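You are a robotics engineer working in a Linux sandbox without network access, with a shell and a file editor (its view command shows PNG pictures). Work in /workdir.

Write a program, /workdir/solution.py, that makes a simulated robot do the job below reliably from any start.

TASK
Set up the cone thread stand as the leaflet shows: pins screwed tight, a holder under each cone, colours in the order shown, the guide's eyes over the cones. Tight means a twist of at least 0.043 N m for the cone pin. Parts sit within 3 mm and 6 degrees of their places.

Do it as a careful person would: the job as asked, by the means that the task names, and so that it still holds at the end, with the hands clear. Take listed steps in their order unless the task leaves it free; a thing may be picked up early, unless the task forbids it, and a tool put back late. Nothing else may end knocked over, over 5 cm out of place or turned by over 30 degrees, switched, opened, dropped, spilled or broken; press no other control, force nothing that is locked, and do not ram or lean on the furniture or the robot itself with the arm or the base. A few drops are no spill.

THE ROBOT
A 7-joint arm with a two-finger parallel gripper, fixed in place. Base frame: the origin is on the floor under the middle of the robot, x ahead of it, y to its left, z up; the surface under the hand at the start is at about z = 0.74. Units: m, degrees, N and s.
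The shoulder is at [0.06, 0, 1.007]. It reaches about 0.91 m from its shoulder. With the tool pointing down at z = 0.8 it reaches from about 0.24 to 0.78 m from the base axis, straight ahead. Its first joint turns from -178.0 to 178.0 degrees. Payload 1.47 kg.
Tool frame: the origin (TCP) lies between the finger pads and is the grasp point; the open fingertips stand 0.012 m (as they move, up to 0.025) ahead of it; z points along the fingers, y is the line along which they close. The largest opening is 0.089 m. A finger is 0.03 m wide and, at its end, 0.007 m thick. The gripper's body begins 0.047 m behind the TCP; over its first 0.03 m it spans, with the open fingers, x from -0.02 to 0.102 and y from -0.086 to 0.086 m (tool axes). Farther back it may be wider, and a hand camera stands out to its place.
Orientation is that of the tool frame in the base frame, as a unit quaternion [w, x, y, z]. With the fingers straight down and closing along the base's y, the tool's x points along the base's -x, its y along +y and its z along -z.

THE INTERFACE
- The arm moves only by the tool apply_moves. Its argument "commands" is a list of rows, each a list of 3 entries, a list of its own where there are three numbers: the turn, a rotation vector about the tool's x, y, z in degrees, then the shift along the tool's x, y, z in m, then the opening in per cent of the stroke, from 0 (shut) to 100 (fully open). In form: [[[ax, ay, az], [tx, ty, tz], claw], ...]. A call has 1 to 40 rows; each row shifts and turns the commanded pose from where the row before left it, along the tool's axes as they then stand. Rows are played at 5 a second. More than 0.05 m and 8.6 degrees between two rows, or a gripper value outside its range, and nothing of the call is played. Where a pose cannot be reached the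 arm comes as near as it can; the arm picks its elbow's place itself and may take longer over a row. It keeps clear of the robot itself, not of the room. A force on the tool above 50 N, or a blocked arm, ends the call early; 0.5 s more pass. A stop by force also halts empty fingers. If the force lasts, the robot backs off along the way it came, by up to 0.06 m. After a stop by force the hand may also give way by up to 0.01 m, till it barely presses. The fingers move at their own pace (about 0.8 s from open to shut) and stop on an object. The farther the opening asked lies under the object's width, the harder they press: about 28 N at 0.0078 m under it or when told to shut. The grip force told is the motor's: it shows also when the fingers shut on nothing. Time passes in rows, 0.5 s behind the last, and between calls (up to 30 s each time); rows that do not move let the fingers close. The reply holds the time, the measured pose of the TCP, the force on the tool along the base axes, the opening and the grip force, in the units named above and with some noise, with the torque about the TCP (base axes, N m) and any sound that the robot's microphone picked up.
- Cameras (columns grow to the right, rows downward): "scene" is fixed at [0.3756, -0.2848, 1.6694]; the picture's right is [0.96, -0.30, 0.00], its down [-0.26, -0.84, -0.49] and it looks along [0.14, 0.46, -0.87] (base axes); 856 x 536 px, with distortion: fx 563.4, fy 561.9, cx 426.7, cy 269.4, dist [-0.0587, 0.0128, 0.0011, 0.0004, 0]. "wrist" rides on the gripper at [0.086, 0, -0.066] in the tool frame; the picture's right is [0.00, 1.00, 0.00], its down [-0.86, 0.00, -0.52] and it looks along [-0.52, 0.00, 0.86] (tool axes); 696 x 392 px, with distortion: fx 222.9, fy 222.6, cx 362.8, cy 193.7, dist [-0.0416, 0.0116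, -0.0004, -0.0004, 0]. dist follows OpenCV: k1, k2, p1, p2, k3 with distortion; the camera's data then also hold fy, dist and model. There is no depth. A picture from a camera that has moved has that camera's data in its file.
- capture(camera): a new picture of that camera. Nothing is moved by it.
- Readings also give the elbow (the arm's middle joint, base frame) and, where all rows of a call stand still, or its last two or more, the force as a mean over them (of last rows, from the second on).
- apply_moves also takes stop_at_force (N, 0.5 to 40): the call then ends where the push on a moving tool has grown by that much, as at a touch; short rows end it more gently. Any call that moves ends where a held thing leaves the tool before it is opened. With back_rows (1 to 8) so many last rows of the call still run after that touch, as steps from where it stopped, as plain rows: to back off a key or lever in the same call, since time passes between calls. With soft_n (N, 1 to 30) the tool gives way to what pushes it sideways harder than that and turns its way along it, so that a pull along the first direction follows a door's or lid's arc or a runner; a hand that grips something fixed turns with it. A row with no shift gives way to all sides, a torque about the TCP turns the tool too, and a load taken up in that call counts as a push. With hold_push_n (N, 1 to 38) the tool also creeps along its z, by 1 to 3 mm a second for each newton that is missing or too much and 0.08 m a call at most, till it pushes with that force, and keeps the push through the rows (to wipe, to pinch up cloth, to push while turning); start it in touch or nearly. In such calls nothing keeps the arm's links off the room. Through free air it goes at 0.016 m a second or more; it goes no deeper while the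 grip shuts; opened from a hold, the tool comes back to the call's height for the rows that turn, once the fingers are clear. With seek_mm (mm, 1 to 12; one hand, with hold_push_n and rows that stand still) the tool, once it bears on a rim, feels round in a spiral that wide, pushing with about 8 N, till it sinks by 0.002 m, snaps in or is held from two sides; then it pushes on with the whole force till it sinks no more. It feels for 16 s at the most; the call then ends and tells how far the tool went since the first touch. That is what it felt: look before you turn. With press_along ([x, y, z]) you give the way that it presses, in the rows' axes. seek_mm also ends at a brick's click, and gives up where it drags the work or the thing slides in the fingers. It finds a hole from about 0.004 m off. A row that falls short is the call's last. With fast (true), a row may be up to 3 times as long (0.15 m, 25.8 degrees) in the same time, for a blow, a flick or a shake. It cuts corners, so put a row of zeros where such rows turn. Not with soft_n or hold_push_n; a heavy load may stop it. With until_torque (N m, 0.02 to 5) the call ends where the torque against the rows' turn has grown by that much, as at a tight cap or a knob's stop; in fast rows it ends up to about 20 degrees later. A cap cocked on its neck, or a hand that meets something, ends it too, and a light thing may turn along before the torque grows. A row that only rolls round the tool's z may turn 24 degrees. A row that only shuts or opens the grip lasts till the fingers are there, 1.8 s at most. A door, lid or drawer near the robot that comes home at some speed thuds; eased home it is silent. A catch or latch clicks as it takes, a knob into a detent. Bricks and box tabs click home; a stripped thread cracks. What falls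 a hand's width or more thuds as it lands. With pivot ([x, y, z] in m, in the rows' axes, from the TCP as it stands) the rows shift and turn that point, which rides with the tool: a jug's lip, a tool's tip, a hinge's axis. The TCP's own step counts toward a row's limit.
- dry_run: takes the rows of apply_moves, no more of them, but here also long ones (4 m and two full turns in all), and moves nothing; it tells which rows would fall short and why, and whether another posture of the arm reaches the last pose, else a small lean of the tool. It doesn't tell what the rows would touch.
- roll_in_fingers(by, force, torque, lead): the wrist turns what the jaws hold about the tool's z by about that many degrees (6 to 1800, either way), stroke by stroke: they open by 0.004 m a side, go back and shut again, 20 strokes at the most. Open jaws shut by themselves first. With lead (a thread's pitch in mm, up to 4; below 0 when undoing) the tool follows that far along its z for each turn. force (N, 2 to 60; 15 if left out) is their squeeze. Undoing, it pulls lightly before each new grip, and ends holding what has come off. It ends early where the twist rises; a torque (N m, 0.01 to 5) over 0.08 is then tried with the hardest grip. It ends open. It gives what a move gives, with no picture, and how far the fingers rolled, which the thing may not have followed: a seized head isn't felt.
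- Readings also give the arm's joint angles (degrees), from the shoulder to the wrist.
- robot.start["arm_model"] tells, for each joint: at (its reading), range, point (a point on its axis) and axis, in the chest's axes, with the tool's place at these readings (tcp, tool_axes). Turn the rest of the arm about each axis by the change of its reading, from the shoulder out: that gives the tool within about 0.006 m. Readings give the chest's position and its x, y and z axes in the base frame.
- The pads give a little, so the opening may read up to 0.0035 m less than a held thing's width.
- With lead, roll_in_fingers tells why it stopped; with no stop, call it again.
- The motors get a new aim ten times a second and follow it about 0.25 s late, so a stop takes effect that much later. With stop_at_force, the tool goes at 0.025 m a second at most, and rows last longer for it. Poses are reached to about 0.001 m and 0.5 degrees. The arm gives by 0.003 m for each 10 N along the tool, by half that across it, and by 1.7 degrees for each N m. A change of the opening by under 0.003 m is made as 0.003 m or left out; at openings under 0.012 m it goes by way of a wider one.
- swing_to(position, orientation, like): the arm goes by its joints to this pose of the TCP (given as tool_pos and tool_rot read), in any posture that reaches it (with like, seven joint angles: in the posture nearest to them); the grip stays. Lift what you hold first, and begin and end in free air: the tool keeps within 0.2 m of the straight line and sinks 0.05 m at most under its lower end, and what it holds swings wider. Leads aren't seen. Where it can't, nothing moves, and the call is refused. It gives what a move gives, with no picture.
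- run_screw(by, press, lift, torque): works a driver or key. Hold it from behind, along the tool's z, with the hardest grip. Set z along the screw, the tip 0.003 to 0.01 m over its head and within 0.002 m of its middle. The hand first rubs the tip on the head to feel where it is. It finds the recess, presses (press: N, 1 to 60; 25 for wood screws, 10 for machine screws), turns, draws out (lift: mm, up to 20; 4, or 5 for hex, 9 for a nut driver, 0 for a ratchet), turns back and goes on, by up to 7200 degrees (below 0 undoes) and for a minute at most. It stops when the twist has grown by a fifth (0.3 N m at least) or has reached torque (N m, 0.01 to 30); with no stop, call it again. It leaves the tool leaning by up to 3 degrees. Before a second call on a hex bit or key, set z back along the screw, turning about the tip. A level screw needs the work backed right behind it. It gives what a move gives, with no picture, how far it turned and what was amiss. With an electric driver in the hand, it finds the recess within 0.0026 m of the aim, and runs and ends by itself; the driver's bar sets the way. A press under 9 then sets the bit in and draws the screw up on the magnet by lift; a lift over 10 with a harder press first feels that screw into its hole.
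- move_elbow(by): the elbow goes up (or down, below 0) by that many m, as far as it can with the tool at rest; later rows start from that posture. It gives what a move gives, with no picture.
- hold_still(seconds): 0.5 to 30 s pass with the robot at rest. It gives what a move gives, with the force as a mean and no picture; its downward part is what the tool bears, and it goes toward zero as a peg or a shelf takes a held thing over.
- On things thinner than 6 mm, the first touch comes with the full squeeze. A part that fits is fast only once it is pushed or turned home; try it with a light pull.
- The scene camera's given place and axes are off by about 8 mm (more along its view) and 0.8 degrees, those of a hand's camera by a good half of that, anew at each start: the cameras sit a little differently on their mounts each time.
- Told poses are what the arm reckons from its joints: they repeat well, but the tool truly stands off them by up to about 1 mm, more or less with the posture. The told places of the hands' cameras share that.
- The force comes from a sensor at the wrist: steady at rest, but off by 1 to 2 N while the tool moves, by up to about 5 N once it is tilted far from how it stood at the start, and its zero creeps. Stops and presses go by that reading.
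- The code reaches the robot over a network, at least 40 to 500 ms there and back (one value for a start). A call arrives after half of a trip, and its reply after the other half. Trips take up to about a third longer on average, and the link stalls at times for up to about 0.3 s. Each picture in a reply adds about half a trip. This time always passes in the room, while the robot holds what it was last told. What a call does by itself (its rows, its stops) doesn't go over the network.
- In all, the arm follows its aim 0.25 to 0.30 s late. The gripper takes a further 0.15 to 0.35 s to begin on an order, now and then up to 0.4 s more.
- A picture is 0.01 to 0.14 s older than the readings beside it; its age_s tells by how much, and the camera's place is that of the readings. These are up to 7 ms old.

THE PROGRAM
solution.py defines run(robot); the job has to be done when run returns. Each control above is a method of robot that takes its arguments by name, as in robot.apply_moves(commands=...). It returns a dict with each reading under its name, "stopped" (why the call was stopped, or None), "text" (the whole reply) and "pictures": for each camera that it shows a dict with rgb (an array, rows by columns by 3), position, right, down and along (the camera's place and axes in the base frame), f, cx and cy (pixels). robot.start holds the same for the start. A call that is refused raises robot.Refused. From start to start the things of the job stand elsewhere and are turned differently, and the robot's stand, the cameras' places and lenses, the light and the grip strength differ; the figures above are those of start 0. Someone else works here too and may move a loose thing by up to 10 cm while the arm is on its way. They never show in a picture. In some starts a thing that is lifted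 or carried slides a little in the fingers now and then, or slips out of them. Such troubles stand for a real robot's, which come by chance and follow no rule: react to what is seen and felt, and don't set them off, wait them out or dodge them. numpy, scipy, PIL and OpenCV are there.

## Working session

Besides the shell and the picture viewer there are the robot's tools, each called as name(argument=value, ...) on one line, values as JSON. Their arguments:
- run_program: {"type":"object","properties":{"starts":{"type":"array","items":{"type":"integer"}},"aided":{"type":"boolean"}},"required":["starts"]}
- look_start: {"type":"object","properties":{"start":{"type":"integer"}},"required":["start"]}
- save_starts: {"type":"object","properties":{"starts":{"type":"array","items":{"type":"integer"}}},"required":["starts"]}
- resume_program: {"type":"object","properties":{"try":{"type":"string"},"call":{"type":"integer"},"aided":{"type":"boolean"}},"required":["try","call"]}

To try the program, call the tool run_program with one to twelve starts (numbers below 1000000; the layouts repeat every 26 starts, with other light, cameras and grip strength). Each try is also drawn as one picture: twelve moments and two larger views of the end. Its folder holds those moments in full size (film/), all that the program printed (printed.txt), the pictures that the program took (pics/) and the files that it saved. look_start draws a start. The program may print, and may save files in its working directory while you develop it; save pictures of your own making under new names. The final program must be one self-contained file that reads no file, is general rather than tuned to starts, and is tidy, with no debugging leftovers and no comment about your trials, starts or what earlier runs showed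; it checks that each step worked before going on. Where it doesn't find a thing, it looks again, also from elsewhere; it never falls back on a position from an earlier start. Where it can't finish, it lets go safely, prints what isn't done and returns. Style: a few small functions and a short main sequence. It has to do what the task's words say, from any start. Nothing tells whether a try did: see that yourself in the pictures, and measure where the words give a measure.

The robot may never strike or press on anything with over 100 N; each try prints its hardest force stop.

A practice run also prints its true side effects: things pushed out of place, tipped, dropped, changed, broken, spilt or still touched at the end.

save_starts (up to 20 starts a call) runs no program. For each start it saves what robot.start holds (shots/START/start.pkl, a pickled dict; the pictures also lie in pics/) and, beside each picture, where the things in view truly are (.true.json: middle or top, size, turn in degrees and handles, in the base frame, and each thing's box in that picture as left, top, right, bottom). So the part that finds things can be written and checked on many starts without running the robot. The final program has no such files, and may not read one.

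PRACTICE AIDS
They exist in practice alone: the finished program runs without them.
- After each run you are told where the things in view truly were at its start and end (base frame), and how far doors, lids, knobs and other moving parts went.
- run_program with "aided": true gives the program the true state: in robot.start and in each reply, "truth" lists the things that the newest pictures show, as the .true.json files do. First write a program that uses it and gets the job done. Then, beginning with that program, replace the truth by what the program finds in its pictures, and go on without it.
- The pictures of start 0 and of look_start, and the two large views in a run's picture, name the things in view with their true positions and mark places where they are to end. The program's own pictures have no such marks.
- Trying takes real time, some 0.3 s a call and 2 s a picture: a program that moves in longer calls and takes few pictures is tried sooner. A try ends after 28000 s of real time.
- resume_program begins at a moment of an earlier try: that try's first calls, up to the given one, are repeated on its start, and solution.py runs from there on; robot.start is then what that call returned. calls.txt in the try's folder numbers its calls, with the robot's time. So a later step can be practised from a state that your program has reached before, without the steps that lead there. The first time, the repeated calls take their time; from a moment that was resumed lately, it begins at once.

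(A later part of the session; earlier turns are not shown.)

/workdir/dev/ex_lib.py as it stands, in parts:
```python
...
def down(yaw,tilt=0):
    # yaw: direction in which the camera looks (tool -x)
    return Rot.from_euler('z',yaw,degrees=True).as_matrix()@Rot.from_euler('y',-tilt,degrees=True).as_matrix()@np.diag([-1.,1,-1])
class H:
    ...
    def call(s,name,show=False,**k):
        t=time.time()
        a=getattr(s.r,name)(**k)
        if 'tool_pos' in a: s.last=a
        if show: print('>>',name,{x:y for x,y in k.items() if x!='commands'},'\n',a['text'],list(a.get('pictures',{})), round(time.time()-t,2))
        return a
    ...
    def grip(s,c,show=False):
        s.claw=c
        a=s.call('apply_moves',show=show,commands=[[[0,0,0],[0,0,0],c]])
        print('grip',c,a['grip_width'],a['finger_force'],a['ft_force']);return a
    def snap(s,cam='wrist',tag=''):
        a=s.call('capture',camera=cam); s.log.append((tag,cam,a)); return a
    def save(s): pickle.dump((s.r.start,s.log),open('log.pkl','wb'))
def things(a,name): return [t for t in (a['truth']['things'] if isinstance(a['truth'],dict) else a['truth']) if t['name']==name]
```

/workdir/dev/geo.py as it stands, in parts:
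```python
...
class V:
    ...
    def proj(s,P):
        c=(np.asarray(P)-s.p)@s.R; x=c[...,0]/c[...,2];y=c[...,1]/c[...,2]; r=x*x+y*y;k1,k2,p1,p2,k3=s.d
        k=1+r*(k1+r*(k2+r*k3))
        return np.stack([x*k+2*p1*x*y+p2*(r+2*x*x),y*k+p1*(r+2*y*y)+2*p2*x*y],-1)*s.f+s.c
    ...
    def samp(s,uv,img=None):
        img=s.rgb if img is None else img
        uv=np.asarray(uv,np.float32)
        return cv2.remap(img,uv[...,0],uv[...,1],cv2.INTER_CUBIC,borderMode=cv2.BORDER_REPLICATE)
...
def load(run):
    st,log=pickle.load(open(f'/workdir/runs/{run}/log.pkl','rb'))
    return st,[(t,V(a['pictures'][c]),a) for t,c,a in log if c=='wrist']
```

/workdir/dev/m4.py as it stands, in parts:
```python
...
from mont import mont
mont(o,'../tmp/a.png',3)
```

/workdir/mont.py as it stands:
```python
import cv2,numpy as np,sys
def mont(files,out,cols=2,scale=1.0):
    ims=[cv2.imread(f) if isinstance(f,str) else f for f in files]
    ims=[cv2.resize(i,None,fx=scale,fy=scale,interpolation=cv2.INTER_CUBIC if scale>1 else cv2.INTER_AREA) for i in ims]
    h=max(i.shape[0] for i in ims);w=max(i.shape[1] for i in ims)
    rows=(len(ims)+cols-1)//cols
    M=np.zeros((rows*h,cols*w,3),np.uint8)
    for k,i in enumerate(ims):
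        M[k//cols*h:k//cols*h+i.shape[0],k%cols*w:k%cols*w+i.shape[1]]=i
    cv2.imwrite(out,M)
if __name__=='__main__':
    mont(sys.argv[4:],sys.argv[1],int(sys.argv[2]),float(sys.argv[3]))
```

View /workdir/tmp/a.png

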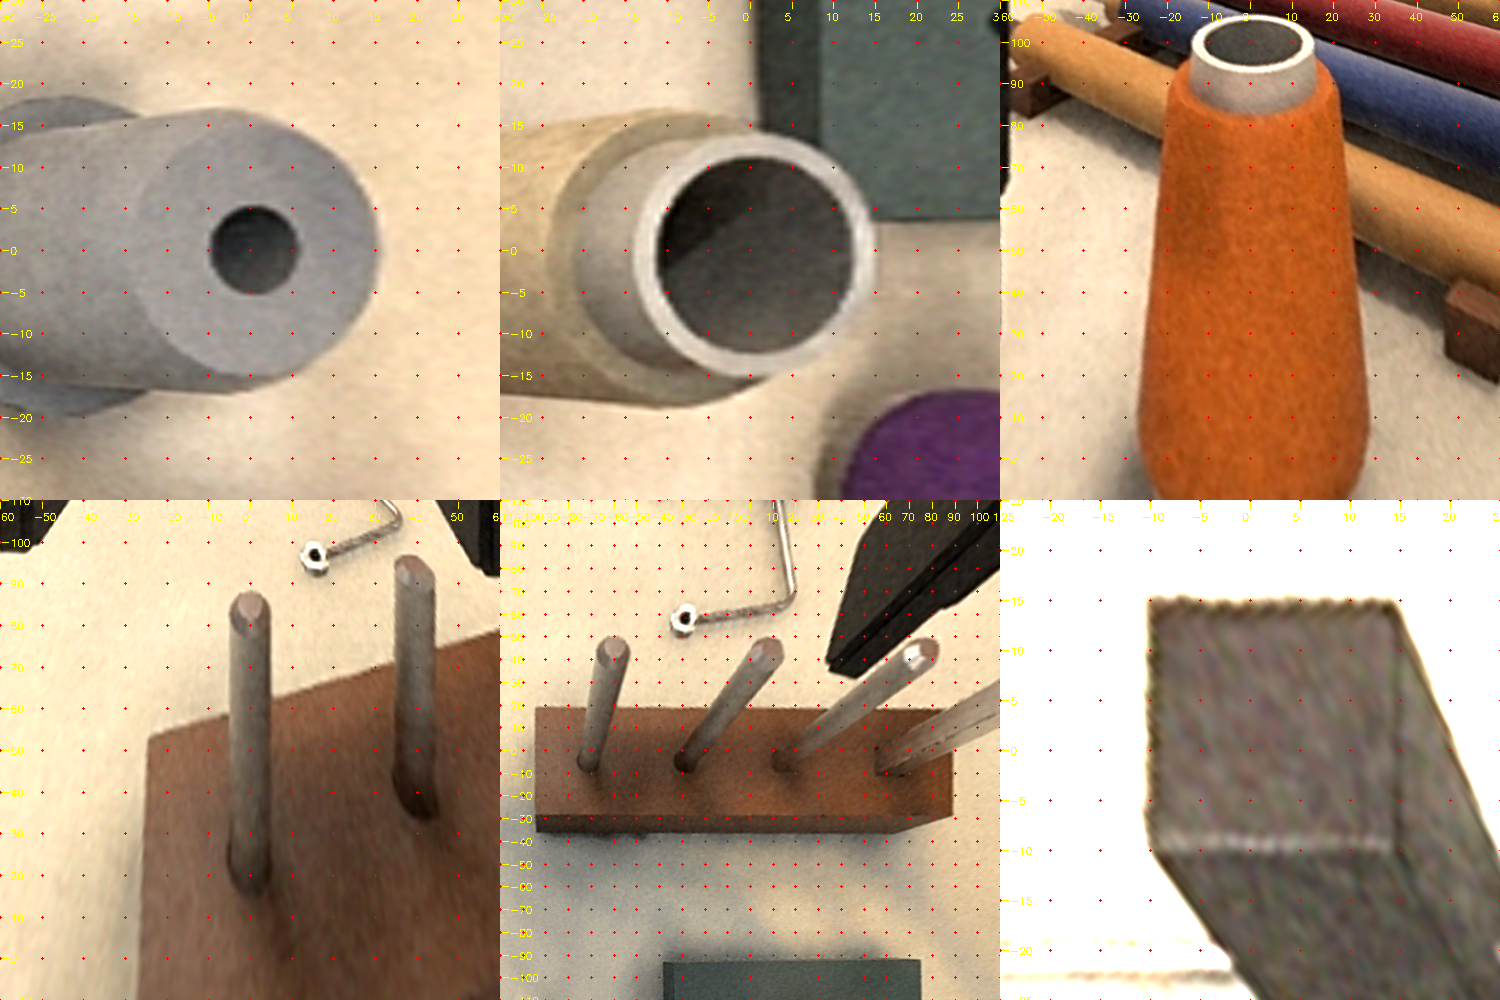

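```bash
cd /workdir/dev; cat > truth.py <<'E'
import json,pickle,numpy as np
def truth(s):
    T={}
    for c in('scene','wrist'):
        for t in json.load(open(f'/workdir/shots/{s}/pics/000_{c}.true.json'))['things']:
            T[(t['name'],tuple(t['centre']))]=t
    out={}
    for k in sorted(T): out.setdefault(k[0],[]).append(T[k])
    return out
def loc(t,x,y):
    a=np.radians(t['yaw']);return np.array(t['centre'][:2])+[x*np.cos(a)-y*np.sin(a),x*np.sin(a)+y*np.cos(a)]
E
cat > r1.py <<'E'
from truth import *
def margin(xy,z,tilt=0,off=0):
    d=np.array([xy[0]-.06,xy[1]]);az=np.arctan2(d[1],d[0])+np.radians(off);t=np.radians(tilt)
    a=np.array([np.sin(t)*np.cos(az),np.sin(t)*np.sin(az),-np.cos(t)])
    c=np.r_[d,z-1.007]-.247*a;h=c@a;r=np.linalg.norm(c-h*a)
    return int(1000*(.6489-np.hypot(h,r-.076)))
names={}
for s in range(26):
    T=truth(s);b=T['cone stand base'][0];g=T['thread guide'][0]
    for k in T: names.setdefault(k,[]).append((s,T[k][0]['centre'],T[k][0]['size'],T[k][0]['yaw']))
    holes=[loc(b,i*.08,-.019) for i in(-1,0,1)];sock=loc(b,0,.041);hub=loc(g,0,.0275)
    az=np.degrees(np.arctan2(hub[1],hub[0]-.06));off=(g['yaw']-az+45)%90-45
    m=T['square mast'][0];azm=np.degrees(np.arctan2(m['centre'][1],m['centre'][0]-.06));offm=(m['yaw']-azm+45)%90-45
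    far=max(T['cone holder'],key=lambda t:np.hypot(t['centre'][0]-.06,t['centre'][1]));farc=max(T['thread cone'],key=lambda t:np.hypot(t['centre'][0]-.06,t['centre'][1]))
    print(s,'hole',min(margin(h,.835) for h in holes),'pin',margin(T['cone pin'][-1]['centre'],.81),margin(T['cone pin'][-1]['centre'],.84),'sock',margin(sock,.96),'mast',[margin(m['centre'],.93,t,offm) for t in(0,15,30)],'hub',int(off),[margin(hub,.757,t,off) for t in(0,15,30,45,60)],'holder',[margin(far['centre'],.762,t) for t in(0,15)],'cone',[margin(farc['centre'],.83,t) for t in(0,15)])
for k in names:
    if not any(w in k for w in('cone h','cone p','thread','mast','base')):print(k,len(names[k]),names[k][:2])
E
python3 r1.py
```

```text
0 hole 133 pin 65 61 sock 71 mast [3, 58, 109] hub -36 [-54, -6, 32, 58, 70] holder [14, 75] cone [180, 244]
1 hole -20 pin 3 0 sock 49 mast [-53, -2, 43] hub 31 [128, 179, 218, 242, 251] holder [173, 233] cone [50, 114]
2 hole 15 pin -2 -5 sock 79 mast [-56, -8, 35] hub -16 [180, 237, 281, 304, 307] holder [-43, 17] cone [67, 130]
3 hole 91 pin 3 0 sock 59 mast [-53, -2, 43] hub 37 [-112, -65, -26, -1, 11] holder [66, 127] cone [0, 64]
4 hole 148 pin 35 32 sock 146 mast [-24, 29, 77] hub 44 [-17, 25, 59, 81, 90] holder [32, 92] cone [-48, 15]
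5 hole 70 pin 35 32 sock 128 mast [-24, 29, 77] hub 20 [-59, -3, 41, 70, 82] holder [17, 78] cone [-44, 18]
6 hole 162 pin 124 120 sock 170 mast [57, 115, 168] hub 20 [59, 115, 160, 186, 195] holder [28, 89] cone [76, 140]
7 hole 158 pin 74 70 sock 106 mast [14, 66, 113] hub 35 [87, 135, 173, 196, 206] holder [93, 154] cone [116, 180]
8 hole 79 pin 40 37 sock 117 mast [-16, 33, 77] hub -29 [-117, -65, -23, 4, 18] holder [222, 283] cone [85, 149]
9 hole -14 pin 40 37 sock 54 mast [-16, 33, 77] hub -39 [-41, 4, 41, 66, 77] holder [110, 171] cone [220, 284]
10 hole 119 pin 40 37 sock 98 mast [-16, 33, 77] hub 21 [-87, -30, 14, 43, 55] holder [58, 119] cone [-3, 59]
11 hole 245 pin 169 165 sock 172 mast [99, 161, 218] hub 23 [128, 183, 226, 251, 259] holder [82, 143] cone [55, 119]
12 hole 159 pin 40 37 sock 216 mast [-16, 33, 77] hub 18 [-32, 25, 70, 99, 109] holder [72, 133] cone [-31, 32]
13 hole 106 pin 4 1 sock 69 mast [-49, -2, 40] hub 16 [-69, -11, 35, 64, 74] holder [61, 122] cone [22, 86]
14 hole 49 pin 201 197 sock 114 mast [128, 192, 251] hub -14 [384, 441, 477, 483, 483] holder [57, 118] cone [204, 268]
15 hole 73 pin 55 51 sock 3 mast [-7, 49, 100] hub -22 [-39, 16, 60, 88, 100] holder [10, 71] cone [32, 96]
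16 hole 124 pin 40 37 sock 166 mast [-16, 33, 77] hub -28 [30, 83, 125, 152, 163] holder [161, 222] cone [40, 104]
17 hole 47 pin 105 101 sock 107 mast [43, 97, 146] hub 41 [-82, -37, -1, 22, 34] holder [63, 123] cone [157, 222]
18 hole 120 pin 4 1 sock 55 mast [-49, -2, 40] hub -26 [-77, -23, 19, 47, 60] holder [58, 119] cone [160, 224]
19 hole 90 pin 65 61 sock 54 mast [3, 58, 109] hub 31 [50, 102, 142, 167, 178] holder [245, 305] cone [13, 77]
20 hole 196 pin 124 120 sock 142 mast [57, 115, 168] hub 32 [64, 115, 155, 180, 190] holder [96, 157] cone [40, 103]
21 hole 6 pin 3 0 sock 27 mast [-53, -2, 43] hub -44 [-111, -68, -34, -12, -1] holder [71, 131] cone [95, 159]
22 hole 183 pin 105 101 sock 129 mast [43, 97, 146] hub 24 [6, 61, 104, 132, 143] holder [89, 150] cone [47, 110]
23 hole 162 pin 74 70 sock 111 mast [14, 66, 113] hub 34 [59, 109, 148, 172, 183] holder [27, 88] cone [51, 115]
24 hole 159 pin 160 156 sock 201 mast [87, 153, 214] hub -27 [179, 232, 272, 295, 303] holder [-26, 33] cone [45, 109]
25 hole 161 pin 74 70 sock 94 mast [14, 66, 113] hub -25 [35, 89, 132, 159, 170] holder [78, 139] cone [76, 140]
leader roller 13 [(1, [0.568, -0.222, 0.758], [0.024, 0.024, 0.315], -90.0), (2, [0.484, 0.249, 0.758], [0.024, 0.024, 0.315], -45.0)]
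plain roller 14 [(1, [0.56, -0.278, 0.758], [0.024, 0.024, 0.299], -90.0), (2, [0.439, 0.283, 0.758], [0.024, 0.024, 0.299], -45.0)]
address label 1 [(6, [0.03, 0.851, 0.815], [0.06, 0.09, 0.0], -45.0)]
binding pack 2 [(6, [-0.117, 0.711, 0.748], [0.08, 0.04, 0.016], 39.0), (22, [0.42, 0.685, 0.748], [0.08, 0.04, 0.016], -6.0)]
cone stand leaflet 3 [(11, [0.64, 0.594, 0.873], [0.42, 0.193, 0.265], -46.0), (14, [0.818, -0.047, 0.873], [0.42, 0.193, 0.265], -95.0)]
turned leg 2 [(15, [0.647, -0.06, 0.791], [0.028, 0.028, 0.082], -45.0), (19, [0.415, -0.45, 0.791], [0.028, 0.028, 0.082], -90.0)]
```

```bash
cd /workdir/dev; cat > m5.py <<'E'
from geo import *
import sys;sys.path.append('..')
from mont import mont
c=[]
for s in range(29):
    st=pickle.load(open(f'../shots/{s}/start.pkl','rb'));v=V(st['pictures']['scene']);p=np.array(st['tool_pos'])
    d=p+[0,0,.08]-v.p;r=np.linalg.norm(d);u=v.proj(p+[0,0,.17]);u2=v.proj(p)
    if min(u[1],u2[1])>0 and 30<u[0]<820:c.append((s,abs(d/r),v.f[0]/r,v,p))
o=[]
for ax,n in((1,2),(0,1)):
  for s,d,k,v,p in sorted(c,key=lambda a:-a[1][ax]**3*a[2]**.5)[:n]:
    print(s,d,k)
    res=.0005;X,Z=np.meshgrid(np.arange(-.13,.13,res),np.arange(-.26,.04,res))
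    P=p+(np.stack([-X,0*X,-Z],-1) if ax==1 else np.stack([0*X,X,-Z],-1))
    im=np.clip(v.samp(v.proj(P))**.7*5.5,0,255).astype(np.uint8)[...,::-1].copy()
    for a in range(-120,130,20):
        cv2.putText(im,str(a),(int((a/1000+.13)/res)-10,10),0,.33,(0,0,255))
        for b in range(-240,40,20):
            cv2.circle(im,(int((a/1000+.13)/res),int((b/1000+.26)/res)),1,(0,0,255),-1)
            cv2.putText(im,str(b),(0,int((b/1000+.26)/res)+4),0,.33,(0,0,255))
    o.append(im)
mont(o,'../tmp/a.png',3)
E
python3 m5.py
```

```text
22 [0.0675 0.9449 0.3204] 693.1406941297253
21 [0.2008 0.8989 0.3895] 862.25751980566
24 [0.7315 0.3552 0.5821] 739.0748554061898/workdir/dev/m5.py:15: RuntimeWarning: invalid value encountered in power
  im=np.clip(v.samp(v.proj(P))**.7*5.5,0,255).astype(np.uint8)[...,::-1].copy()
/workdir/dev/m5.py:15: RuntimeWarning: invalid value encountered in cast
  im=np.clip(v.samp(v.proj(P))**.7*5.5,0,255).astype(np.uint8)[...,::-1].copy()
```

View /workdir/tmp/a.png

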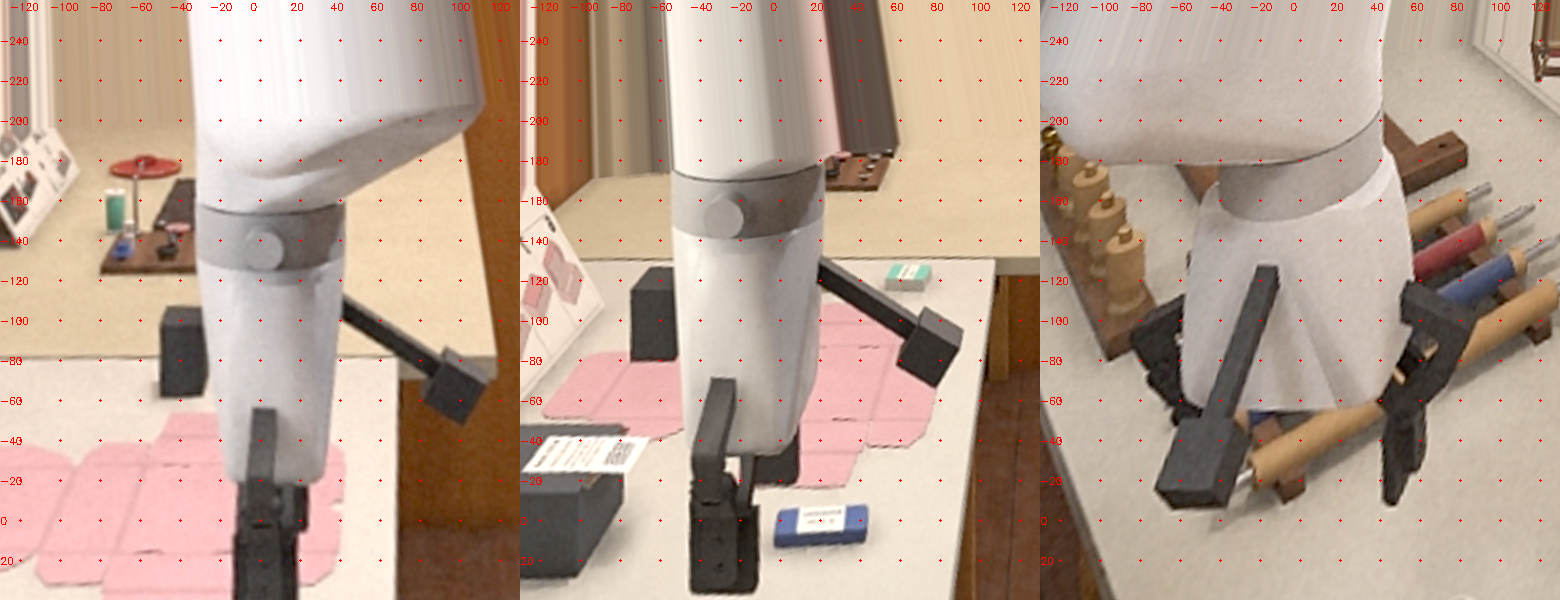

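```bash
cd /workdir; cat > dev/ex2.py <<'E'
def brief(a): return {k:v for k,v in a.items() if k not in('text','truth','pictures','chest position','chest axes','elbow')}
def run(robot):
    h=H(robot)
    R=down(200)
    a=h.call('swing_to',position=[0.5,0.3,1.0],orientation=list(np.roll(Rot.from_matrix(R).as_quat(),1)),like=[35,0,0,110,0,80,0],show=True)
    a=h.call('hold_still',seconds=1);print(h.p,a['tool_rot'])
    for d in([0.03,0,0],[0,0.03,0],[0,0,0.03],[0.0005,0,0],[0.0005,0,0],[0.0005,0,0],[-0.0005,0,0],[-.031,-.03,-.03]):
        p0=h.p;R0=h.R
        a=h.call('apply_moves',commands=[[[0,0,0],d,100]]);d1=R0.T@(h.p-p0);q1=a['tool_rot']
        a=h.call('hold_still',seconds=1);print(d,d1,R0.T@(h.p-p0),q1,a['tool_rot'])
    p0=h.p;R0=h.R
    a=h.call('apply_moves',commands=[[[0,0,8],[.04,0,0],100]]+[[[0,0,0],[0,0,0],100]]*3);print('order',R0.T@(h.p-p0))
    h.call('dry_run',commands=[[[0,0,0],[.5,0,0],100]],show=True)
    def go(p,R=None,**k):
        R=h.R if R is None else R
        rows=h.rows(p,R,k.pop('step',.04))+[[[0,0,0],[0,0,0],h.claw]]*2
        a=h.call('apply_moves',commands=rows,**k)
        print('go',np.array(p),'err',(h.p-p)*1000,np.degrees(Rot.from_matrix(R.T@h.R).as_rotvec()),a['stopped'],a['ft_force'],a['grip_width'],a['joint angles']);return a
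    R=down(270)
    go([.51,.374,.95],R);h.claw=35
    go([.51,.374,.87],R);h.snap(tag='pin')
    go([.51,.374,.822],R);h.snap(tag='pin')
    h.grip(0);h.snap(tag='pinheld')
    go([.51,.374,.90],R,step=.015);h.snap(tag='pinheld')
    hole=np.array([.6154,.1557])+np.array([-.019,0])+.08*np.array([-.017,1])
    R=down(200)
    go([*hole,.90],R);go([*hole,.845],R);h.snap(tag='pinover')
    a=go([*hole,.825],R,step=.003,stop_at_force=3,show=False);print(a['text']);h.snap(tag='pintouch')
    a=h.call('apply_moves',commands=[[[0,0,0],[0,0,0],0]]*5,hold_push_n=8,seek_mm=4,show=True);h.snap(tag='pinseek')
    for i in range(4):
        a=h.call('roll_in_fingers',by=[90,720,1800,1800][i],force=15,torque=0.06,lead=1.0,show=True);h.snap(tag='rolled')
        print(things(a,'cone pin'))
    h.snap('scene')
    h.save()
E
cat dev/ex_lib.py dev/ex2.py > solution.py
```

```text
(no output)
```

run_program(starts=[0], aided=true)

```text
start 0: the program crashed; ended at 23 s after 17 calls; force stops 0; side effects: none; picture: runs/005_start0/film.png
truly, at the start (base frame, m): cone stand base middle [0.616, 0.157, 0.764], turned -89.0 degrees; cone holder middle [0.438, 0.192, 0.757], turned -43.0 degrees; thread cone middle [0.462, 0.02, 0.79], turned -26.0 degrees; cone holder middle [0.697, -0.035, 0.757], turned 73.0 degrees; thread cone middle [0.598, -0.036, 0.79], turned -150.0 degrees; cone holder middle [0.762, 0.109, 0.757], turned -82.0 degrees; thread cone middle [0.492, -0.134, 0.79], turned -65.0 degrees; square mast middle [0.65, 0.375, 0.834], turned -90.0 degrees; thread guide middle [0.584, 0.547, 0.753], turned -81.0 degrees; cone pin middle [0.51, 0.375, 0.784], turned -90.0 degrees; cone pin middle [0.555, 0.375, 0.784], turned -90.0 degrees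; cone pin middle [0.6, 0.375, 0.784], turned -90.0 degrees
truly, at the end (base frame, m): cone stand base middle [0.616, 0.157, 0.764], turned -89.0 degrees; cone holder middle [0.438, 0.192, 0.757], turned -43.0 degrees; thread cone middle [0.462, 0.02, 0.79], turned -26.0 degrees; cone holder middle [0.697, -0.035, 0.757], turned 73.0 degrees; thread cone middle [0.598, -0.036, 0.79], turned -150.0 degrees; cone holder middle [0.762, 0.109, 0.757], turned -82.0 degrees; thread cone middle [0.492, -0.134, 0.79], turned -65.0 degrees; square mast middle [0.65, 0.375, 0.834], turned -90.0 degrees; thread guide middle [0.584, 0.547, 0.753], turned -81.0 degrees; cone pin middle [0.51, 0.375, 0.784], turned -90.0 degrees; cone pin middle [0.555, 0.375, 0.784], turned -90.0 degrees; cone pin middle [0.6, 0.375, 0.784], turned -90.0 degrees; cone stand leaflet middle [0.925, 0.276, 0.873], turned -90.0 degrees; address label middle [0.673, 0.68, 0.815], turned -90.0 degrees
>> swing_to {'position': [0.5, 0.3, 1.0], 'orientation': [np.float64(0.0), np.float64(0.9848077530122081), np.float64(0.17364817766693033), np.float64(0.0)], 'like': [35, 0, 0, 110, 0, 80, 0]} 
 t: 3.9
tool_pos: [0.4998, 0.2999, 1.0003]
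tool_rot: [-0.001, 0.985, 0.174, -0.001]
ft_force: [0.3, -0.2, -0.4]
moment: [0.04, 0.04, 0.0]
grip_width: 0.0887
finger_force: 0.0
joint angles: [40.3, 11.1, -6.7, 97.9, 1.5, 71.2, 13.2]
elbow: [0.146, 0.065, 1.285]
chest position: [-0.0, 0.0001, 1.0069]
chest axes: [[1.0, 0.0, 0.0], [0.0, 1.0, 0.0], [0.0, 0.0, 1.0]] [] 1.59
[0.4997 0.2999 1.0003] [-0.001, 0.985, 0.174, -0.001]
[0.03, 0, 0] [0.0309 0.0002 0.0006] [0.0307 0.     0.0005] [-0.001, 0.985, 0.174, -0.002] [-0.001, 0.985, 0.174, -0.001]
[0, 0.03, 0] [-0.0006  0.0294 -0.0001] [-0.0005  0.0303  0.    ] [-0.002, 0.984, 0.176, -0.001] [-0.001, 0.985, 0.175, -0.001]
[0, 0, 0.03] [0.     0.0001 0.0296] [0.     0.0001 0.0295] [-0.001, 0.985, 0.175, -0.001] [-0.001, 0.985, 0.175, -0.001]
[0.0005, 0, 0] [0. 0. 0.] [0. 0. 0.] [-0.001, 0.985, 0.175, -0.001] [-0.001, 0.985, 0.175, -0.001]
[0.0005, 0, 0] [ 0.0014 -0.0003  0.0001] [ 0.0014 -0.0003  0.0001] [-0.001, 0.985, 0.175, -0.001] [-0.001, 0.985, 0.175, -0.001]
[0.0005, 0, 0] [0. 0. 0.] [-0.      0.0001 -0.    ] [-0.001, 0.985, 0.175, -0.001] [-0.001, 0.985, 0.175, -0.001]
[-0.0005, 0, 0] [ 0.     -0.0001  0.    ] [ 0.     -0.0001  0.    ] [-0.001, 0.985, 0.175, -0.001] [-0.001, 0.985, 0.175, -0.001]
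Traceback (most recent call last):
  File "solution.py", line 52, in run
    a=h.call('apply_moves',commands=[[[0,0,0],d,100]]);d1=R0.T@(h.p-p0);q1=a['tool_rot']
  File "solution.py", line 13, in call
    a=getattr(s.r,name)(**k)
Refused: row 1 steps farther than a row can; nothing moved
```

```bash
cd /workdir; d=$(ls -d runs/* | tail -1); echo $d; grep -v -e '^chest' -e '^elbow' $d/printed.txt | cut -c1-420 | head -90
```

```text
runs/005_start0
>> swing_to {'position': [0.5, 0.3, 1.0], 'orientation': [np.float64(0.0), np.float64(0.9848077530122081), np.float64(0.17364817766693033), np.float64(0.0)], 'like': [35, 0, 0, 110, 0, 80, 0]} 
 t: 3.9
tool_pos: [0.4998, 0.2999, 1.0003]
tool_rot: [-0.001, 0.985, 0.174, -0.001]
ft_force: [0.3, -0.2, -0.4]
moment: [0.04, 0.04, 0.0]
grip_width: 0.0887
finger_force: 0.0
joint angles: [40.3, 11.1, -6.7, 97.9, 1.5, 71.2, 13.2]
[0.4997 0.2999 1.0003] [-0.001, 0.985, 0.174, -0.001]
[0.03, 0, 0] [0.0309 0.0002 0.0006] [0.0307 0.     0.0005] [-0.001, 0.985, 0.174, -0.002] [-0.001, 0.985, 0.174, -0.001]
[0, 0.03, 0] [-0.0006  0.0294 -0.0001] [-0.0005  0.0303  0.    ] [-0.002, 0.984, 0.176, -0.001] [-0.001, 0.985, 0.175, -0.001]
[0, 0, 0.03] [0.     0.0001 0.0296] [0.     0.0001 0.0295] [-0.001, 0.985, 0.175, -0.001] [-0.001, 0.985, 0.175, -0.001]
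[0.0005, 0, 0] [0. 0. 0.] [0. 0. 0.] [-0.001, 0.985, 0.175, -0.001] [-0.001, 0.985, 0.175, -0.001]
[0.0005, 0, 0] [ 0.0014 -0.0003  0.0001] [ 0.0014 -0.0003  0.0001] [-0.001, 0.985, 0.175, -0.001] [-0.001, 0.985, 0.175, -0.001]
[0.0005, 0, 0] [0. 0. 0.] [-0.      0.0001 -0.    ] [-0.001, 0.985, 0.175, -0.001] [-0.001, 0.985, 0.175, -0.001]
[-0.0005, 0, 0] [ 0.     -0.0001  0.    ] [ 0.     -0.0001  0.    ] [-0.001, 0.985, 0.175, -0.001] [-0.001, 0.985, 0.175, -0.001]
Traceback (most recent call last):
  File "solution.py", line 52, in run
    a=h.call('apply_moves',commands=[[[0,0,0],d,100]]);d1=R0.T@(h.p-p0);q1=a['tool_rot']
  File "solution.py", line 13, in call
    a=getattr(s.r,name)(**k)
Refused: row 1 steps farther than a row can; nothing moved
```

```bash
cd /workdir; python3 - <<'E'
s=open('dev/ex2.py').read()
a=s.index("    for d in([0.03");b=s.index("    p0=h.p;R0=h.R\n    a=h.call('apply_moves',commands=[[[0,0,8]")
s=s[:a]+s[b:]
s=s.replace("like=[35,0,0,110,0,80,0],show=True","like=[35,0,0,110,0,80,0]")
open('dev/ex2.py','w').write(s)
s=open('dev/ex_lib.py').read()
s=s.replace("a['text'],list(a.get('pictures',{}))","' | '.join(l for l in a['text'].split('\\n') if not l.startswith(('chest','elbow','tool_rot')))")
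open('dev/ex_lib.py','w').write(s)
E
cat dev/ex_lib.py dev/ex2.py > solution.py
```

```text
(no output)
```

run_program(starts=[0], aided=true)

```text
start 0: the program ran to its end; ended at 186 s after 29 calls; force stops 0; side effects: none; picture: runs/006_start0/film.png
truly, at the start (base frame, m): cone stand base middle [0.616, 0.157, 0.764], turned -89.0 degrees; cone holder middle [0.438, 0.192, 0.757], turned -43.0 degrees; thread cone middle [0.462, 0.02, 0.79], turned -26.0 degrees; cone holder middle [0.697, -0.035, 0.757], turned 73.0 degrees; thread cone middle [0.598, -0.036, 0.79], turned -150.0 degrees; cone holder middle [0.762, 0.109, 0.757], turned -82.0 degrees; thread cone middle [0.492, -0.134, 0.79], turned -65.0 degrees; square mast middle [0.65, 0.375, 0.834], turned -90.0 degrees; thread guide middle [0.584, 0.547, 0.753], turned -81.0 degrees; cone pin middle [0.51, 0.375, 0.784], turned -90.0 degrees; cone pin middle [0.555, 0.375, 0.784], turned -90.0 degrees; cone pin middle [0.6, 0.375, 0.784], turned -90.0 degrees
truly, at the end (base frame, m): cone stand base middle [0.616, 0.157, 0.764], turned -89.0 degrees; cone holder middle [0.438, 0.192, 0.757], turned -43.0 degrees; thread cone middle [0.462, 0.02, 0.79], turned -26.0 degrees; cone holder middle [0.697, -0.035, 0.757], turned 73.0 degrees; thread cone middle [0.598, -0.036, 0.79], turned -150.0 degrees; cone holder middle [0.762, 0.109, 0.757], turned -82.0 degrees; thread cone middle [0.492, -0.134, 0.79], turned -65.0 degrees; square mast middle [0.65, 0.375, 0.834], turned -90.0 degrees; thread guide middle [0.584, 0.547, 0.753], turned -81.0 degrees; cone pin middle [0.595, 0.236, 0.79], turned -153.0 degrees; cone pin middle [0.555, 0.375, 0.784],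 turned -90.0 degrees; cone pin middle [0.6, 0.375, 0.784], turned -90.0 degrees; cone stand leaflet middle [0.925, 0.276, 0.873], turned -90.0 degrees
n', 'centre': [0.6, 0.375, 0.784], 'size': [0.01, 0.01, 0.081], 'yaw': -90.0, 'tilt': 0, 'foot_top_z': [0.744, 0.825]}]
>> roll_in_fingers {'by': 720, 'force': 15, 'torque': 0.06, 'lead': 1.0} 
 t: 88.5 | tool_pos: [0.5953, 0.2371, 0.83] | ft_force: [0.2, -0.7, -0.1] | mean force: [0.61, -0.16, -0.26] | moment: [0.11, 0.02, 0.01] | grip_width: 0.0157 | finger_force: 0.0 | joint angles: [33.9, 30.4, -11.6, 99.9, 7.7, 49.2, 88.9] | fingers rolled: 720.0 | strokes: 6 30.59
[{'name': 'cone pin', 'centre': [0.595, 0.236, 0.793], 'size': [0.01, 0.01, 0.081], 'yaw': 101.0, 'tilt': 0, 'foot_top_z': [0.753, 0.834]}, {'name': 'cone pin', 'centre': [0.555, 0.375, 0.784], 'size': [0.01, 0.01, 0.081], 'yaw': -90.0, 'tilt': 0, 'foot_top_z': [0.744, 0.825]}, {'name': 'cone pin', 'centre': [0.6, 0.375, 0.784], 'size': [0.01, 0.01, 0.081], 'yaw': -90.0, 'tilt': 0, 'foot_top_z': [0.744, 0.825]}]
>> roll_in_fingers {'by': 1800, 'force': 15, 'torque': 0.06, 'lead': 1.0} 
 t: 150.8 | tool_pos: [0.5952, 0.2363, 0.8279] | ft_force: [0.4, 0.3, -0.2] | mean force: [0.49, 0.15, -0.71] | moment: [-0.04, 0.05, 0.0] | grip_width: 0.0157 | finger_force: 0.1 | joint angles: [45.8, 33.0, -25.8, 99.1, 17.7, 51.1, 173.3] | fingers rolled: 990.0 | strokes: 7 41.74
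[{'name': 'cone pin', 'centre': [0.595, 0.236, 0.791], 'size': [0.01, 0.01, 0.081], 'yaw': -172.0, 'tilt': 0, 'foot_top_z': [0.75, 0.831]}, {'name': 'cone pin', 'centre': [0.555, 0.375, 0.784], 'size': [0.01, 0.01, 0.081], 'yaw': -90.0, 'tilt': 0, 'foot_top_z': [0.744, 0.825]}, {'name': 'cone pin', 'centre': [0.6, 0.375, 0.784], 'size': [0.01, 0.01, 0.081], 'yaw': -90.0, 'tilt': 0, 'foot_top_z': [0.744, 0.825]}]
>> roll_in_fingers {'by': 1800, 'force': 15, 'torque': 0.06, 'lead': 1.0} 
 t: 185.3 | tool_pos: [0.5956, 0.2354, 0.8271] | ft_force: [0.6, 0.0, -0.2] | mean force: [0.68, 0.11, -0.24] | moment: [0.0, 0.08, 0.0] | grip_width: 0.0157 | finger_force: 0.0 | joint angles: [33.7, 31.1, -11.6, 99.1, 7.5, 50.2, 103.6] | fingers rolled: 309.0 | strokes: 4 | stopped: the twist at the wrist rose to the torque asked for 23.65
[{'name': 'cone pin', 'centre': [0.595, 0.236, 0.79], 'size': [0.01, 0.01, 0.081], 'yaw': -153.0, 'tilt': 0, 'foot_top_z': [0.749, 0.83]}, {'name': 'cone pin', 'centre': [0.555, 0.375, 0.784], 'size': [0.01, 0.01, 0.081], 'yaw': -90.0, 'tilt': 0, 'foot_top_z': [0.744, 0.825]}, {'name': 'cone pin', 'centre': [0.6, 0.375, 0.784], 'size': [0.01, 0.01, 0.081], 'yaw': -90.0, 'tilt': 0, 'foot_top_z': [0.744, 0.825]}]
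```

```bash
cd /workdir; d=$(ls -d runs/* | tail -1); grep -v -e '^chest' -e '^elbow' $d/printed.txt | cut -c1-380 | head -40; ls $d/pics/*.png; python3 - <<'E'
import cv2,glob
from mont import mont
f=sorted(glob.glob('runs/006_start0/pics/*wrist.png'))[1:]
mont([cv2.imread(x)[120:392,230:510] for x in f[1:9]],'tmp/a.png',4,1.6)
E
```

```text
[0.4997 0.2999 1.0003] [-0.001, 0.985, 0.174, -0.001]
order [0.0404 0.0001 0.0005]
>> dry_run {} 
 would fall short: row 1 (row 1: the arm is stretched; short by 0.386 m and 0.0 degrees; no clear posture reaches the last pose from here) 0.18
go [0.51  0.374 0.95 ] err [-0.3 -0.7  0.3] [-0.     -0.3242 -0.    ] None [0.2, 0.0, -0.2] 0.0887 [35.3, 23.2, 5.6, 89.2, -2.7, 68.0, -48.5]
go [0.51  0.374 0.87 ] err [-0.5  0.3 -0.4] [ 0.1621 -0.     -0.1621] None [0.1, 0.0, -0.3] 0.0311 [36.9, 27.5, 3.4, 96.3, -1.7, 56.4, -49.3]
go [0.51  0.374 0.822] err [ 0.5  0.  -0.4] [ 0.1621 -0.     -0.1621] None [0.3, 0.4, -0.1] 0.0311 [36.7, 31.6, 3.5, 98.5, -2.1, 50.2, -49.1]
grip 0 0.0101 27.5 [0.2, 0.0, -0.2]
go [0.51  0.374 0.9  ] err [-0.6  0.3 -0.3] [-0.081   0.081   0.1621] None [0.3, 0.0, -0.6] 0.0101 [36.3, 25.3, 4.1, 94.6, -2.0, 60.0, -48.7]
go [0.595  0.2357 0.9   ] err [ 0.06 -0.2   0.6 ] [ 0.0929  0.1327 -0.0359] None [0.1, -0.3, -0.4] 0.0101 [31.7, 25.5, -9.6, 94.5, 4.8, 60.3, 0.7]
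go [0.595  0.2357 0.845 ] err [-0.54 -0.8  -0.7 ] [-0.0199  0.1128 -0.0359] None [0.2, 0.0, -0.8] 0.0101 [31.2, 29.4, -8.8, 98.3, 5.5, 52.6, 0.2]
go [0.595  0.2357 0.825 ] err [-0.34  0.4   8.  ] [ 0.073   0.2455 -0.1487] stopped in row 6: the force on the tool changed by as much as was asked; the commanded pose now lies on the row's line, as far along as the tool got [0.4, 0.2, 0.4] 0.0101 [31.1, 30.4, -8.6, 98.6, 5.6, 51.2, 0.1]
t: 24.1
tool_pos: [0.5947, 0.2361, 0.833]
tool_rot: [-0.001, 0.985, 0.175, 0.002]
ft_force: [0.4, 0.2, 0.4]
moment: [0.0, 0.04, 0.01]
grip_width: 0.0101
finger_force: 28.4
joint angles: [31.1, 30.4, -8.6, 98.6, 5.6, 51.2, 0.1]
joints allow a turn about the tool's z of: [200.0, -210.0]
stopped in row 6: the force on the tool changed by as much as was asked; the commanded pose now lies on the row's line, as far along as the tool got
>> apply_moves {'hold_push_n': 8, 'seek_mm': 4} 
 t: 31.6 | tool_pos: [0.5941, 0.2359, 0.8328] | ft_force: [0.3, 0.2, 0.2] | mean force: [-1.23, -0.11, 7.01] | moment: [0.03, 0.02, 0.0] | grip_width: 0.0101 | finger_force: 28.3 | joint angles: [31.0, 29.6, -8.3, 100.3, 5.4, 49.2, 0.3] | joints allow a turn about the tool's z of: [200.0, -210.0] | the tool went since the first touch: [-0.0007, -0.0003, -0.0001] | stopped in ro
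>> roll_in_fingers {'by': 90, 'force': 15, 'torque': 0.06, 'lead': 1.0} 
 t: 39.1 | tool_pos: [0.5956, 0.237, 0.8325] | ft_force: [0.6, 0.0, 0.1] | mean force: [-0.38, 0.29, 0.1] | moment: [0.01, 0.09, 0.0] | grip_width: 0.0157 | finger_force: 0.1 | joint angles: [39.6, 31.0, -18.4, 99.7, 12.5, 50.0, 85.9] | fingers rolled: 90.0 | strokes: 2 5.02
[{'name': 'cone pin', 'centre': [0.595, 0.236, 0.795], 'size': [0.01, 0.01, 0.081], 'yaw': 106.0, 'tilt': 0, 'foot_top_z': [0.755, 0.836]}, {'name': 'cone pin', 'centre': [0.555, 0.375, 0.784], 'size': [0.01, 0.01, 0.081], 'yaw': -90.0, 'tilt': 0, 'foot_top_z': [0.744, 0.825]}, {'name': 'cone pin', 'centre': [0.6, 0.375, 0.784], 'size': [0.01, 0.01, 0.081], 'yaw': -90.0, 'tilt'
>> roll_in_fingers {'by': 720, 'force': 15, 'torque': 0.06, 'lead': 1.0} 
 t: 88.5 | tool_pos: [0.5953, 0.2371, 0.83] | ft_force: [0.2, -0.7, -0.1] | mean force: [0.61, -0.16, -0.26] | moment: [0.11, 0.02, 0.01] | grip_width: 0.0157 | finger_force: 0.0 | joint angles: [33.9, 30.4, -11.6, 99.9, 7.7, 49.2, 88.9] | fingers rolled: 720.0 | strokes: 6 30.59
[{'name': 'cone pin', 'centre': [0.595, 0.236, 0.793], 'size': [0.01, 0.01, 0.081], 'yaw': 101.0, 'tilt': 0, 'foot_top_z': [0.753, 0.834]}, {'name': 'cone pin', 'centre': [0.555, 0.375, 0.784], 'size': [0.01, 0.01, 0.081], 'yaw': -90.0, 'tilt': 0, 'foot_top_z': [0.744, 0.825]}, {'name': 'cone pin', 'centre': [0.6, 0.375, 0.784], 'size': [0.01, 0.01, 0.081], 'yaw': -90.0, 'tilt'
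>> roll_in_fingers {'by': 1800, 'force': 15, 'torque': 0.06, 'lead': 1.0} 
 t: 150.8 | tool_pos: [0.5952, 0.2363, 0.8279] | ft_force: [0.4, 0.3, -0.2] | mean force: [0.49, 0.15, -0.71] | moment: [-0.04, 0.05, 0.0] | grip_width: 0.0157 | finger_force: 0.1 | joint angles: [45.8, 33.0, -25.8, 99.1, 17.7, 51.1, 173.3] | fingers rolled: 990.0 | strokes: 7 41.74
[{'name': 'cone pin', 'centre': [0.595, 0.236, 0.791], 'size': [0.01, 0.01, 0.081], 'yaw': -172.0, 'tilt': 0, 'foot_top_z': [0.75, 0.831]}, {'name': 'cone pin', 'centre': [0.555, 0.375, 0.784], 'size': [0.01, 0.01, 0.081], 'yaw': -90.0, 'tilt': 0, 'foot_top_z': [0.744, 0.825]}, {'name': 'cone pin', 'centre': [0.6, 0.375, 0.784], 'size': [0.01, 0.01, 0.081], 'yaw': -90.0, 'tilt'
>> roll_in_fingers {'by': 1800, 'force': 15, 'torque': 0.06, 'lead': 1.0} 
 t: 185.3 | tool_pos: [0.5956, 0.2354, 0.8271] | ft_force: [0.6, 0.0, -0.2] | mean force: [0.68, 0.11, -0.24] | moment: [0.0, 0.08, 0.0] | grip_width: 0.0157 | finger_force: 0.0 | joint angles: [33.7, 31.1, -11.6, 99.1, 7.5, 50.2, 103.6] | fingers rolled: 309.0 | strokes: 4 | stopped: the twist at the wrist rose to the torque asked for 23.65
[{'name': 'cone pin', 'centre': [0.595, 0.236, 0.79], 'size': [0.01, 0.01, 0.081], 'yaw': -153.0, 'tilt': 0, 'foot_top_z': [0.749, 0.83]}, {'name': 'cone pin', 'centre': [0.555, 0.375, 0.784], 'size': [0.01, 0.01, 0.081], 'yaw': -90.0, 'tilt': 0, 'foot_top_z': [0.744, 0.825]}, {'name': 'cone pin', 'centre': [0.6, 0.375, 0.784], 'size': [0.01, 0.01, 0.081], 'yaw': -90.0, 'tilt':
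runs/006_start0/pics/000_scene.png
runs/006_start0/pics/000_wrist.png
runs/006_start0/pics/009_wrist.png
runs/006_start0/pics/011_wrist.png
runs/006_start0/pics/013_wrist.png
runs/006_start0/pics/016_wrist.png
runs/006_start0/pics/019_wrist.png
runs/006_start0/pics/022_wrist.png
runs/006_start0/pics/025_wrist.png
runs/006_start0/pics/028_wrist.png
runs/006_start0/pics/031_wrist.png
runs/006_start0/pics/034_wrist.png
runs/006_start0/pics/037_wrist.png
runs/006_start0/pics/038_scene.png
```

View /workdir/tmp/a.png

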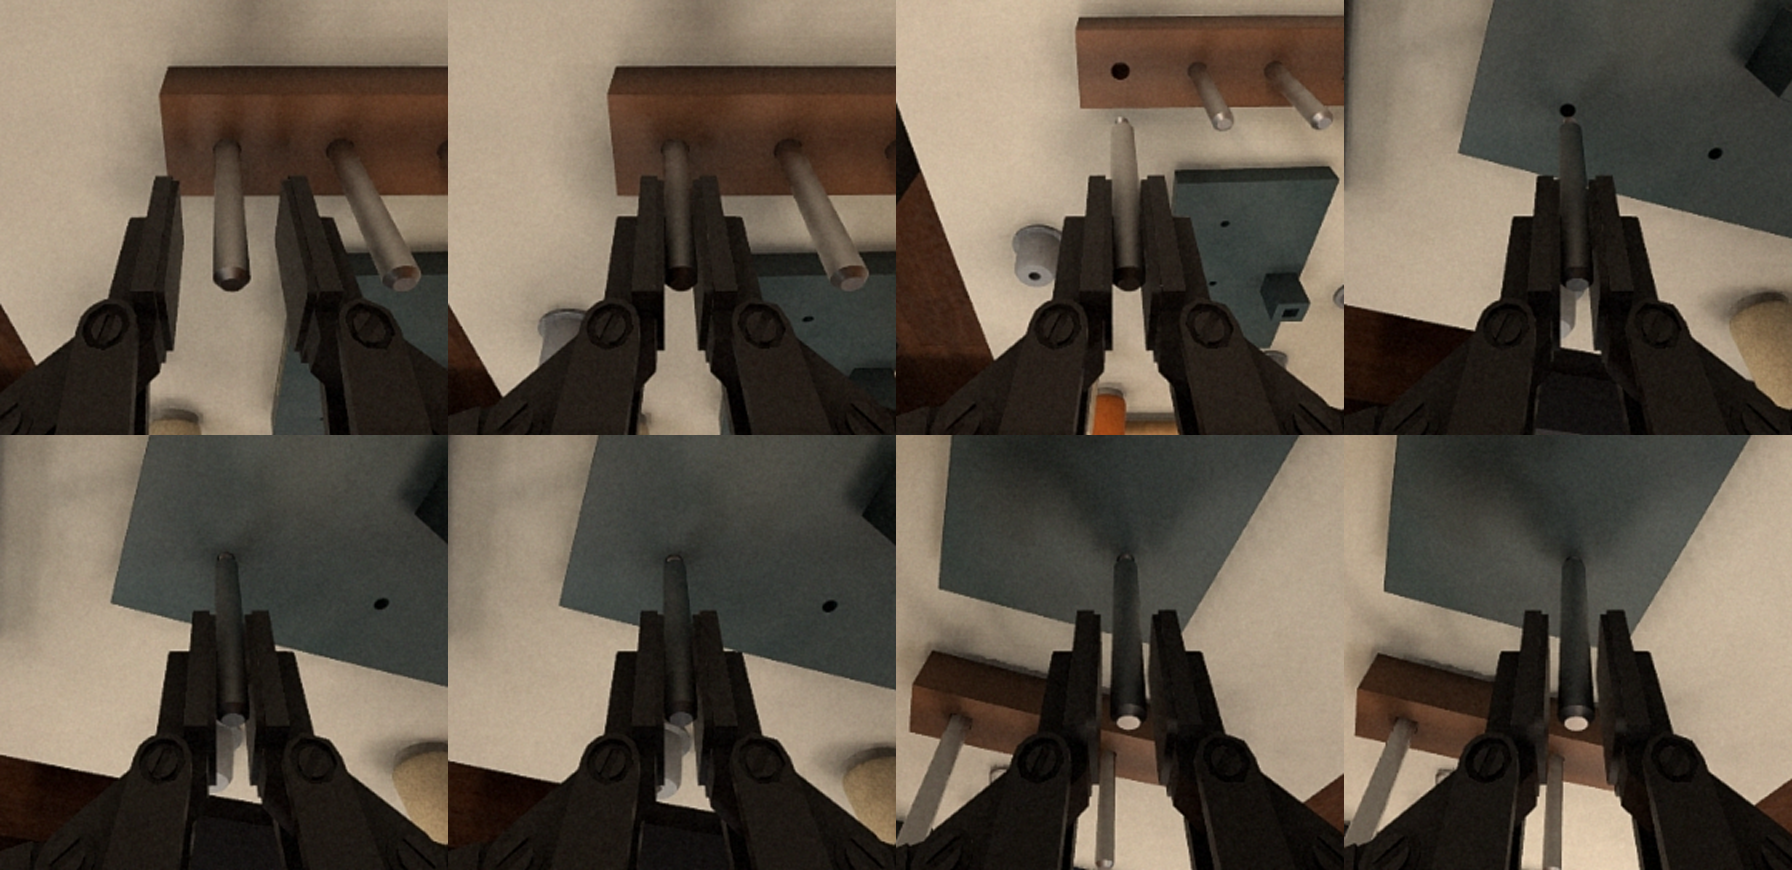

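```bash
cd /workdir; grep -o 'the tool went since.*' runs/006_start0/printed.txt; tail -4 runs/006_start0/calls.txt; cat > dev/ex3.py <<'E'
def run(robot):
    h=H(robot)
    a=h.call('hold_still',seconds=1);print(a['moment'],h.p)
    h.grip(0)
    for i in range(22):
        a=h.call('apply_moves',commands=[[[0,0,2 if i<10 else 6],[0,0,0],0]]+[[[0,0,0],[0,0,0],0]]*2)
        print(i,a['moment'],a['ft_force'],a['joint angles'][6],[t['yaw'] for t in things(a,'cone pin')][:1],a.get('sound'),a['stopped'],[k for k in a if 'sound' in k or 'hear' in k])
    h.grip(40);a=h.snap();print(things(a,'cone pin')[0])
E
cat dev/ex_lib.py dev/ex3.py > solution.py; sed -i 's/range(22)/range(16)/' solution.py
```

```text
the tool went since the first touch: [-0.0007, -0.0003, -0.0001] | stopped in row 5: it sank and bears again, or is held from two sides; the commanded pose is now the measured one 6.74
26 150.9 s capture
27 185.3 s roll_in_fingers
28 185.4 s capture
29 185.6 s capture
```

resume_program(try="runs/006_start0", call=29, aided=true)

```text
start 0: the program ran to its end; ended at 210 s after 20 calls; force stops 0; side effects: none; picture: runs/007_start0/film.png
truly, at the start (base frame, m): cone stand base middle [0.616, 0.157, 0.764], turned -89.0 degrees; cone holder middle [0.438, 0.192, 0.757], turned -43.0 degrees; thread cone middle [0.462, 0.02, 0.79], turned -26.0 degrees; cone holder middle [0.697, -0.035, 0.757], turned 73.0 degrees; thread cone middle [0.598, -0.036, 0.79], turned -150.0 degrees; cone holder middle [0.762, 0.109, 0.757], turned -82.0 degrees; thread cone middle [0.492, -0.134, 0.79], turned -65.0 degrees; square mast middle [0.65, 0.375, 0.834], turned -90.0 degrees; thread guide middle [0.584, 0.547, 0.753], turned -81.0 degrees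; cone pin middle [0.51, 0.375, 0.784], turned -90.0 degrees; cone pin middle [0.555, 0.375, 0.784], turned -90.0 degrees; cone pin middle [0.6, 0.375, 0.784], turned -90.0 degrees
truly, at the end (base frame, m): cone stand base middle [0.616, 0.157, 0.764], turned -89.0 degrees; cone holder middle [0.438, 0.192, 0.757], turned -43.0 degrees; thread cone middle [0.462, 0.02, 0.79], turned -26.0 degrees; cone holder middle [0.697, -0.035, 0.757], turned 73.0 degrees; thread cone middle [0.598, -0.036, 0.79], turned -150.0 degrees; cone holder middle [0.762, 0.109, 0.757], turned -82.0 degrees; thread cone middle [0.492, -0.134, 0.79], turned -65.0 degrees; thread guide middle [0.584, 0.547, 0.753], turned -81.0 degrees; cone pin middle [0.595, 0.236, 0.79], turned -162.0 degrees; cone pin middle [0.555, 0.375, 0.784], turned -90.0 degrees; cone pin middle [0.6, 0.375, 0.784], turned -90.0 degrees; cone stand leaflet middle [0.925, 0.276, 0.873], turned -90.0 degrees
[-0.02, 0.07, -0.01] [0.5957 0.2354 0.8271]
grip 0 0.0101 27.8 [0.6, 0.2, -0.4]
0 [-0.02, 0.06, 0.03] [0.2, 0.1, -0.4] 105.2 [-155.0] None None []
1 [0.06, 0.11, 0.04] [0.6, -0.5, 0.0] 107.2 [-157.0] None None []
2 [0.05, 0.14, 0.04] [0.9, -0.5, -0.2] 109.0 [-159.0] None None []
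3 [0.03, 0.21, 0.04] [0.6, 0.1, 0.1] 110.9 [-160.0] None None []
4 [0.02, 0.07, 0.04] [0.1, 0.2, 0.4] 112.8 [-162.0] None None []
5 [-0.01, 0.09, 0.06] [0.4, 0.7, -0.1] 114.5 [-162.0] None None []
6 [0.11, 0.18, 0.03] [0.6, 0.0, 0.1] 116.4 [-162.0] None None []
7 [-0.01, 0.18, 0.03] [1.1, 0.4, -0.2] 117.8 [-162.0] None None []
8 [0.04, 0.12, 0.06] [0.9, -0.3, 0.3] 119.7 [-162.0] None None []
9 [-0.02, 0.18, 0.06] [1.0, 0.2, 0.0] 122.0 [-162.0] None None []
10 [0.01, 0.19, 0.07] [0.7, -0.7, 0.3] 127.3 [-162.0] None None []
11 [0.04, 0.17, 0.05] [-1.5, 1.3, 0.5] 132.7 [-162.0] None None []
12 [0.09, 0.17, 0.05] [-1.9, 0.6, 0.8] 138.5 [-162.0] None None []
13 [0.12, 0.21, 0.06] [-2.5, 1.2, 0.7] 144.0 [-162.0] None None []
14 [0.14, 0.14, 0.08] [-2.8, 0.8, 0.4] 149.5 [-162.0] None None []
15 [0.07, 0.14, 0.07] [-2.4, 1.5, 0.4] 155.2 [-162.0] None None []
grip 40 0.0356 0.0 [0.5, 0.0, 0.1]
{'name': 'cone pin', 'centre': [0.595, 0.236, 0.79], 'size': [0.01, 0.01, 0.081], 'yaw': -162.0, 'tilt': 0, 'foot_top_z': [0.749, 0.83]}
```

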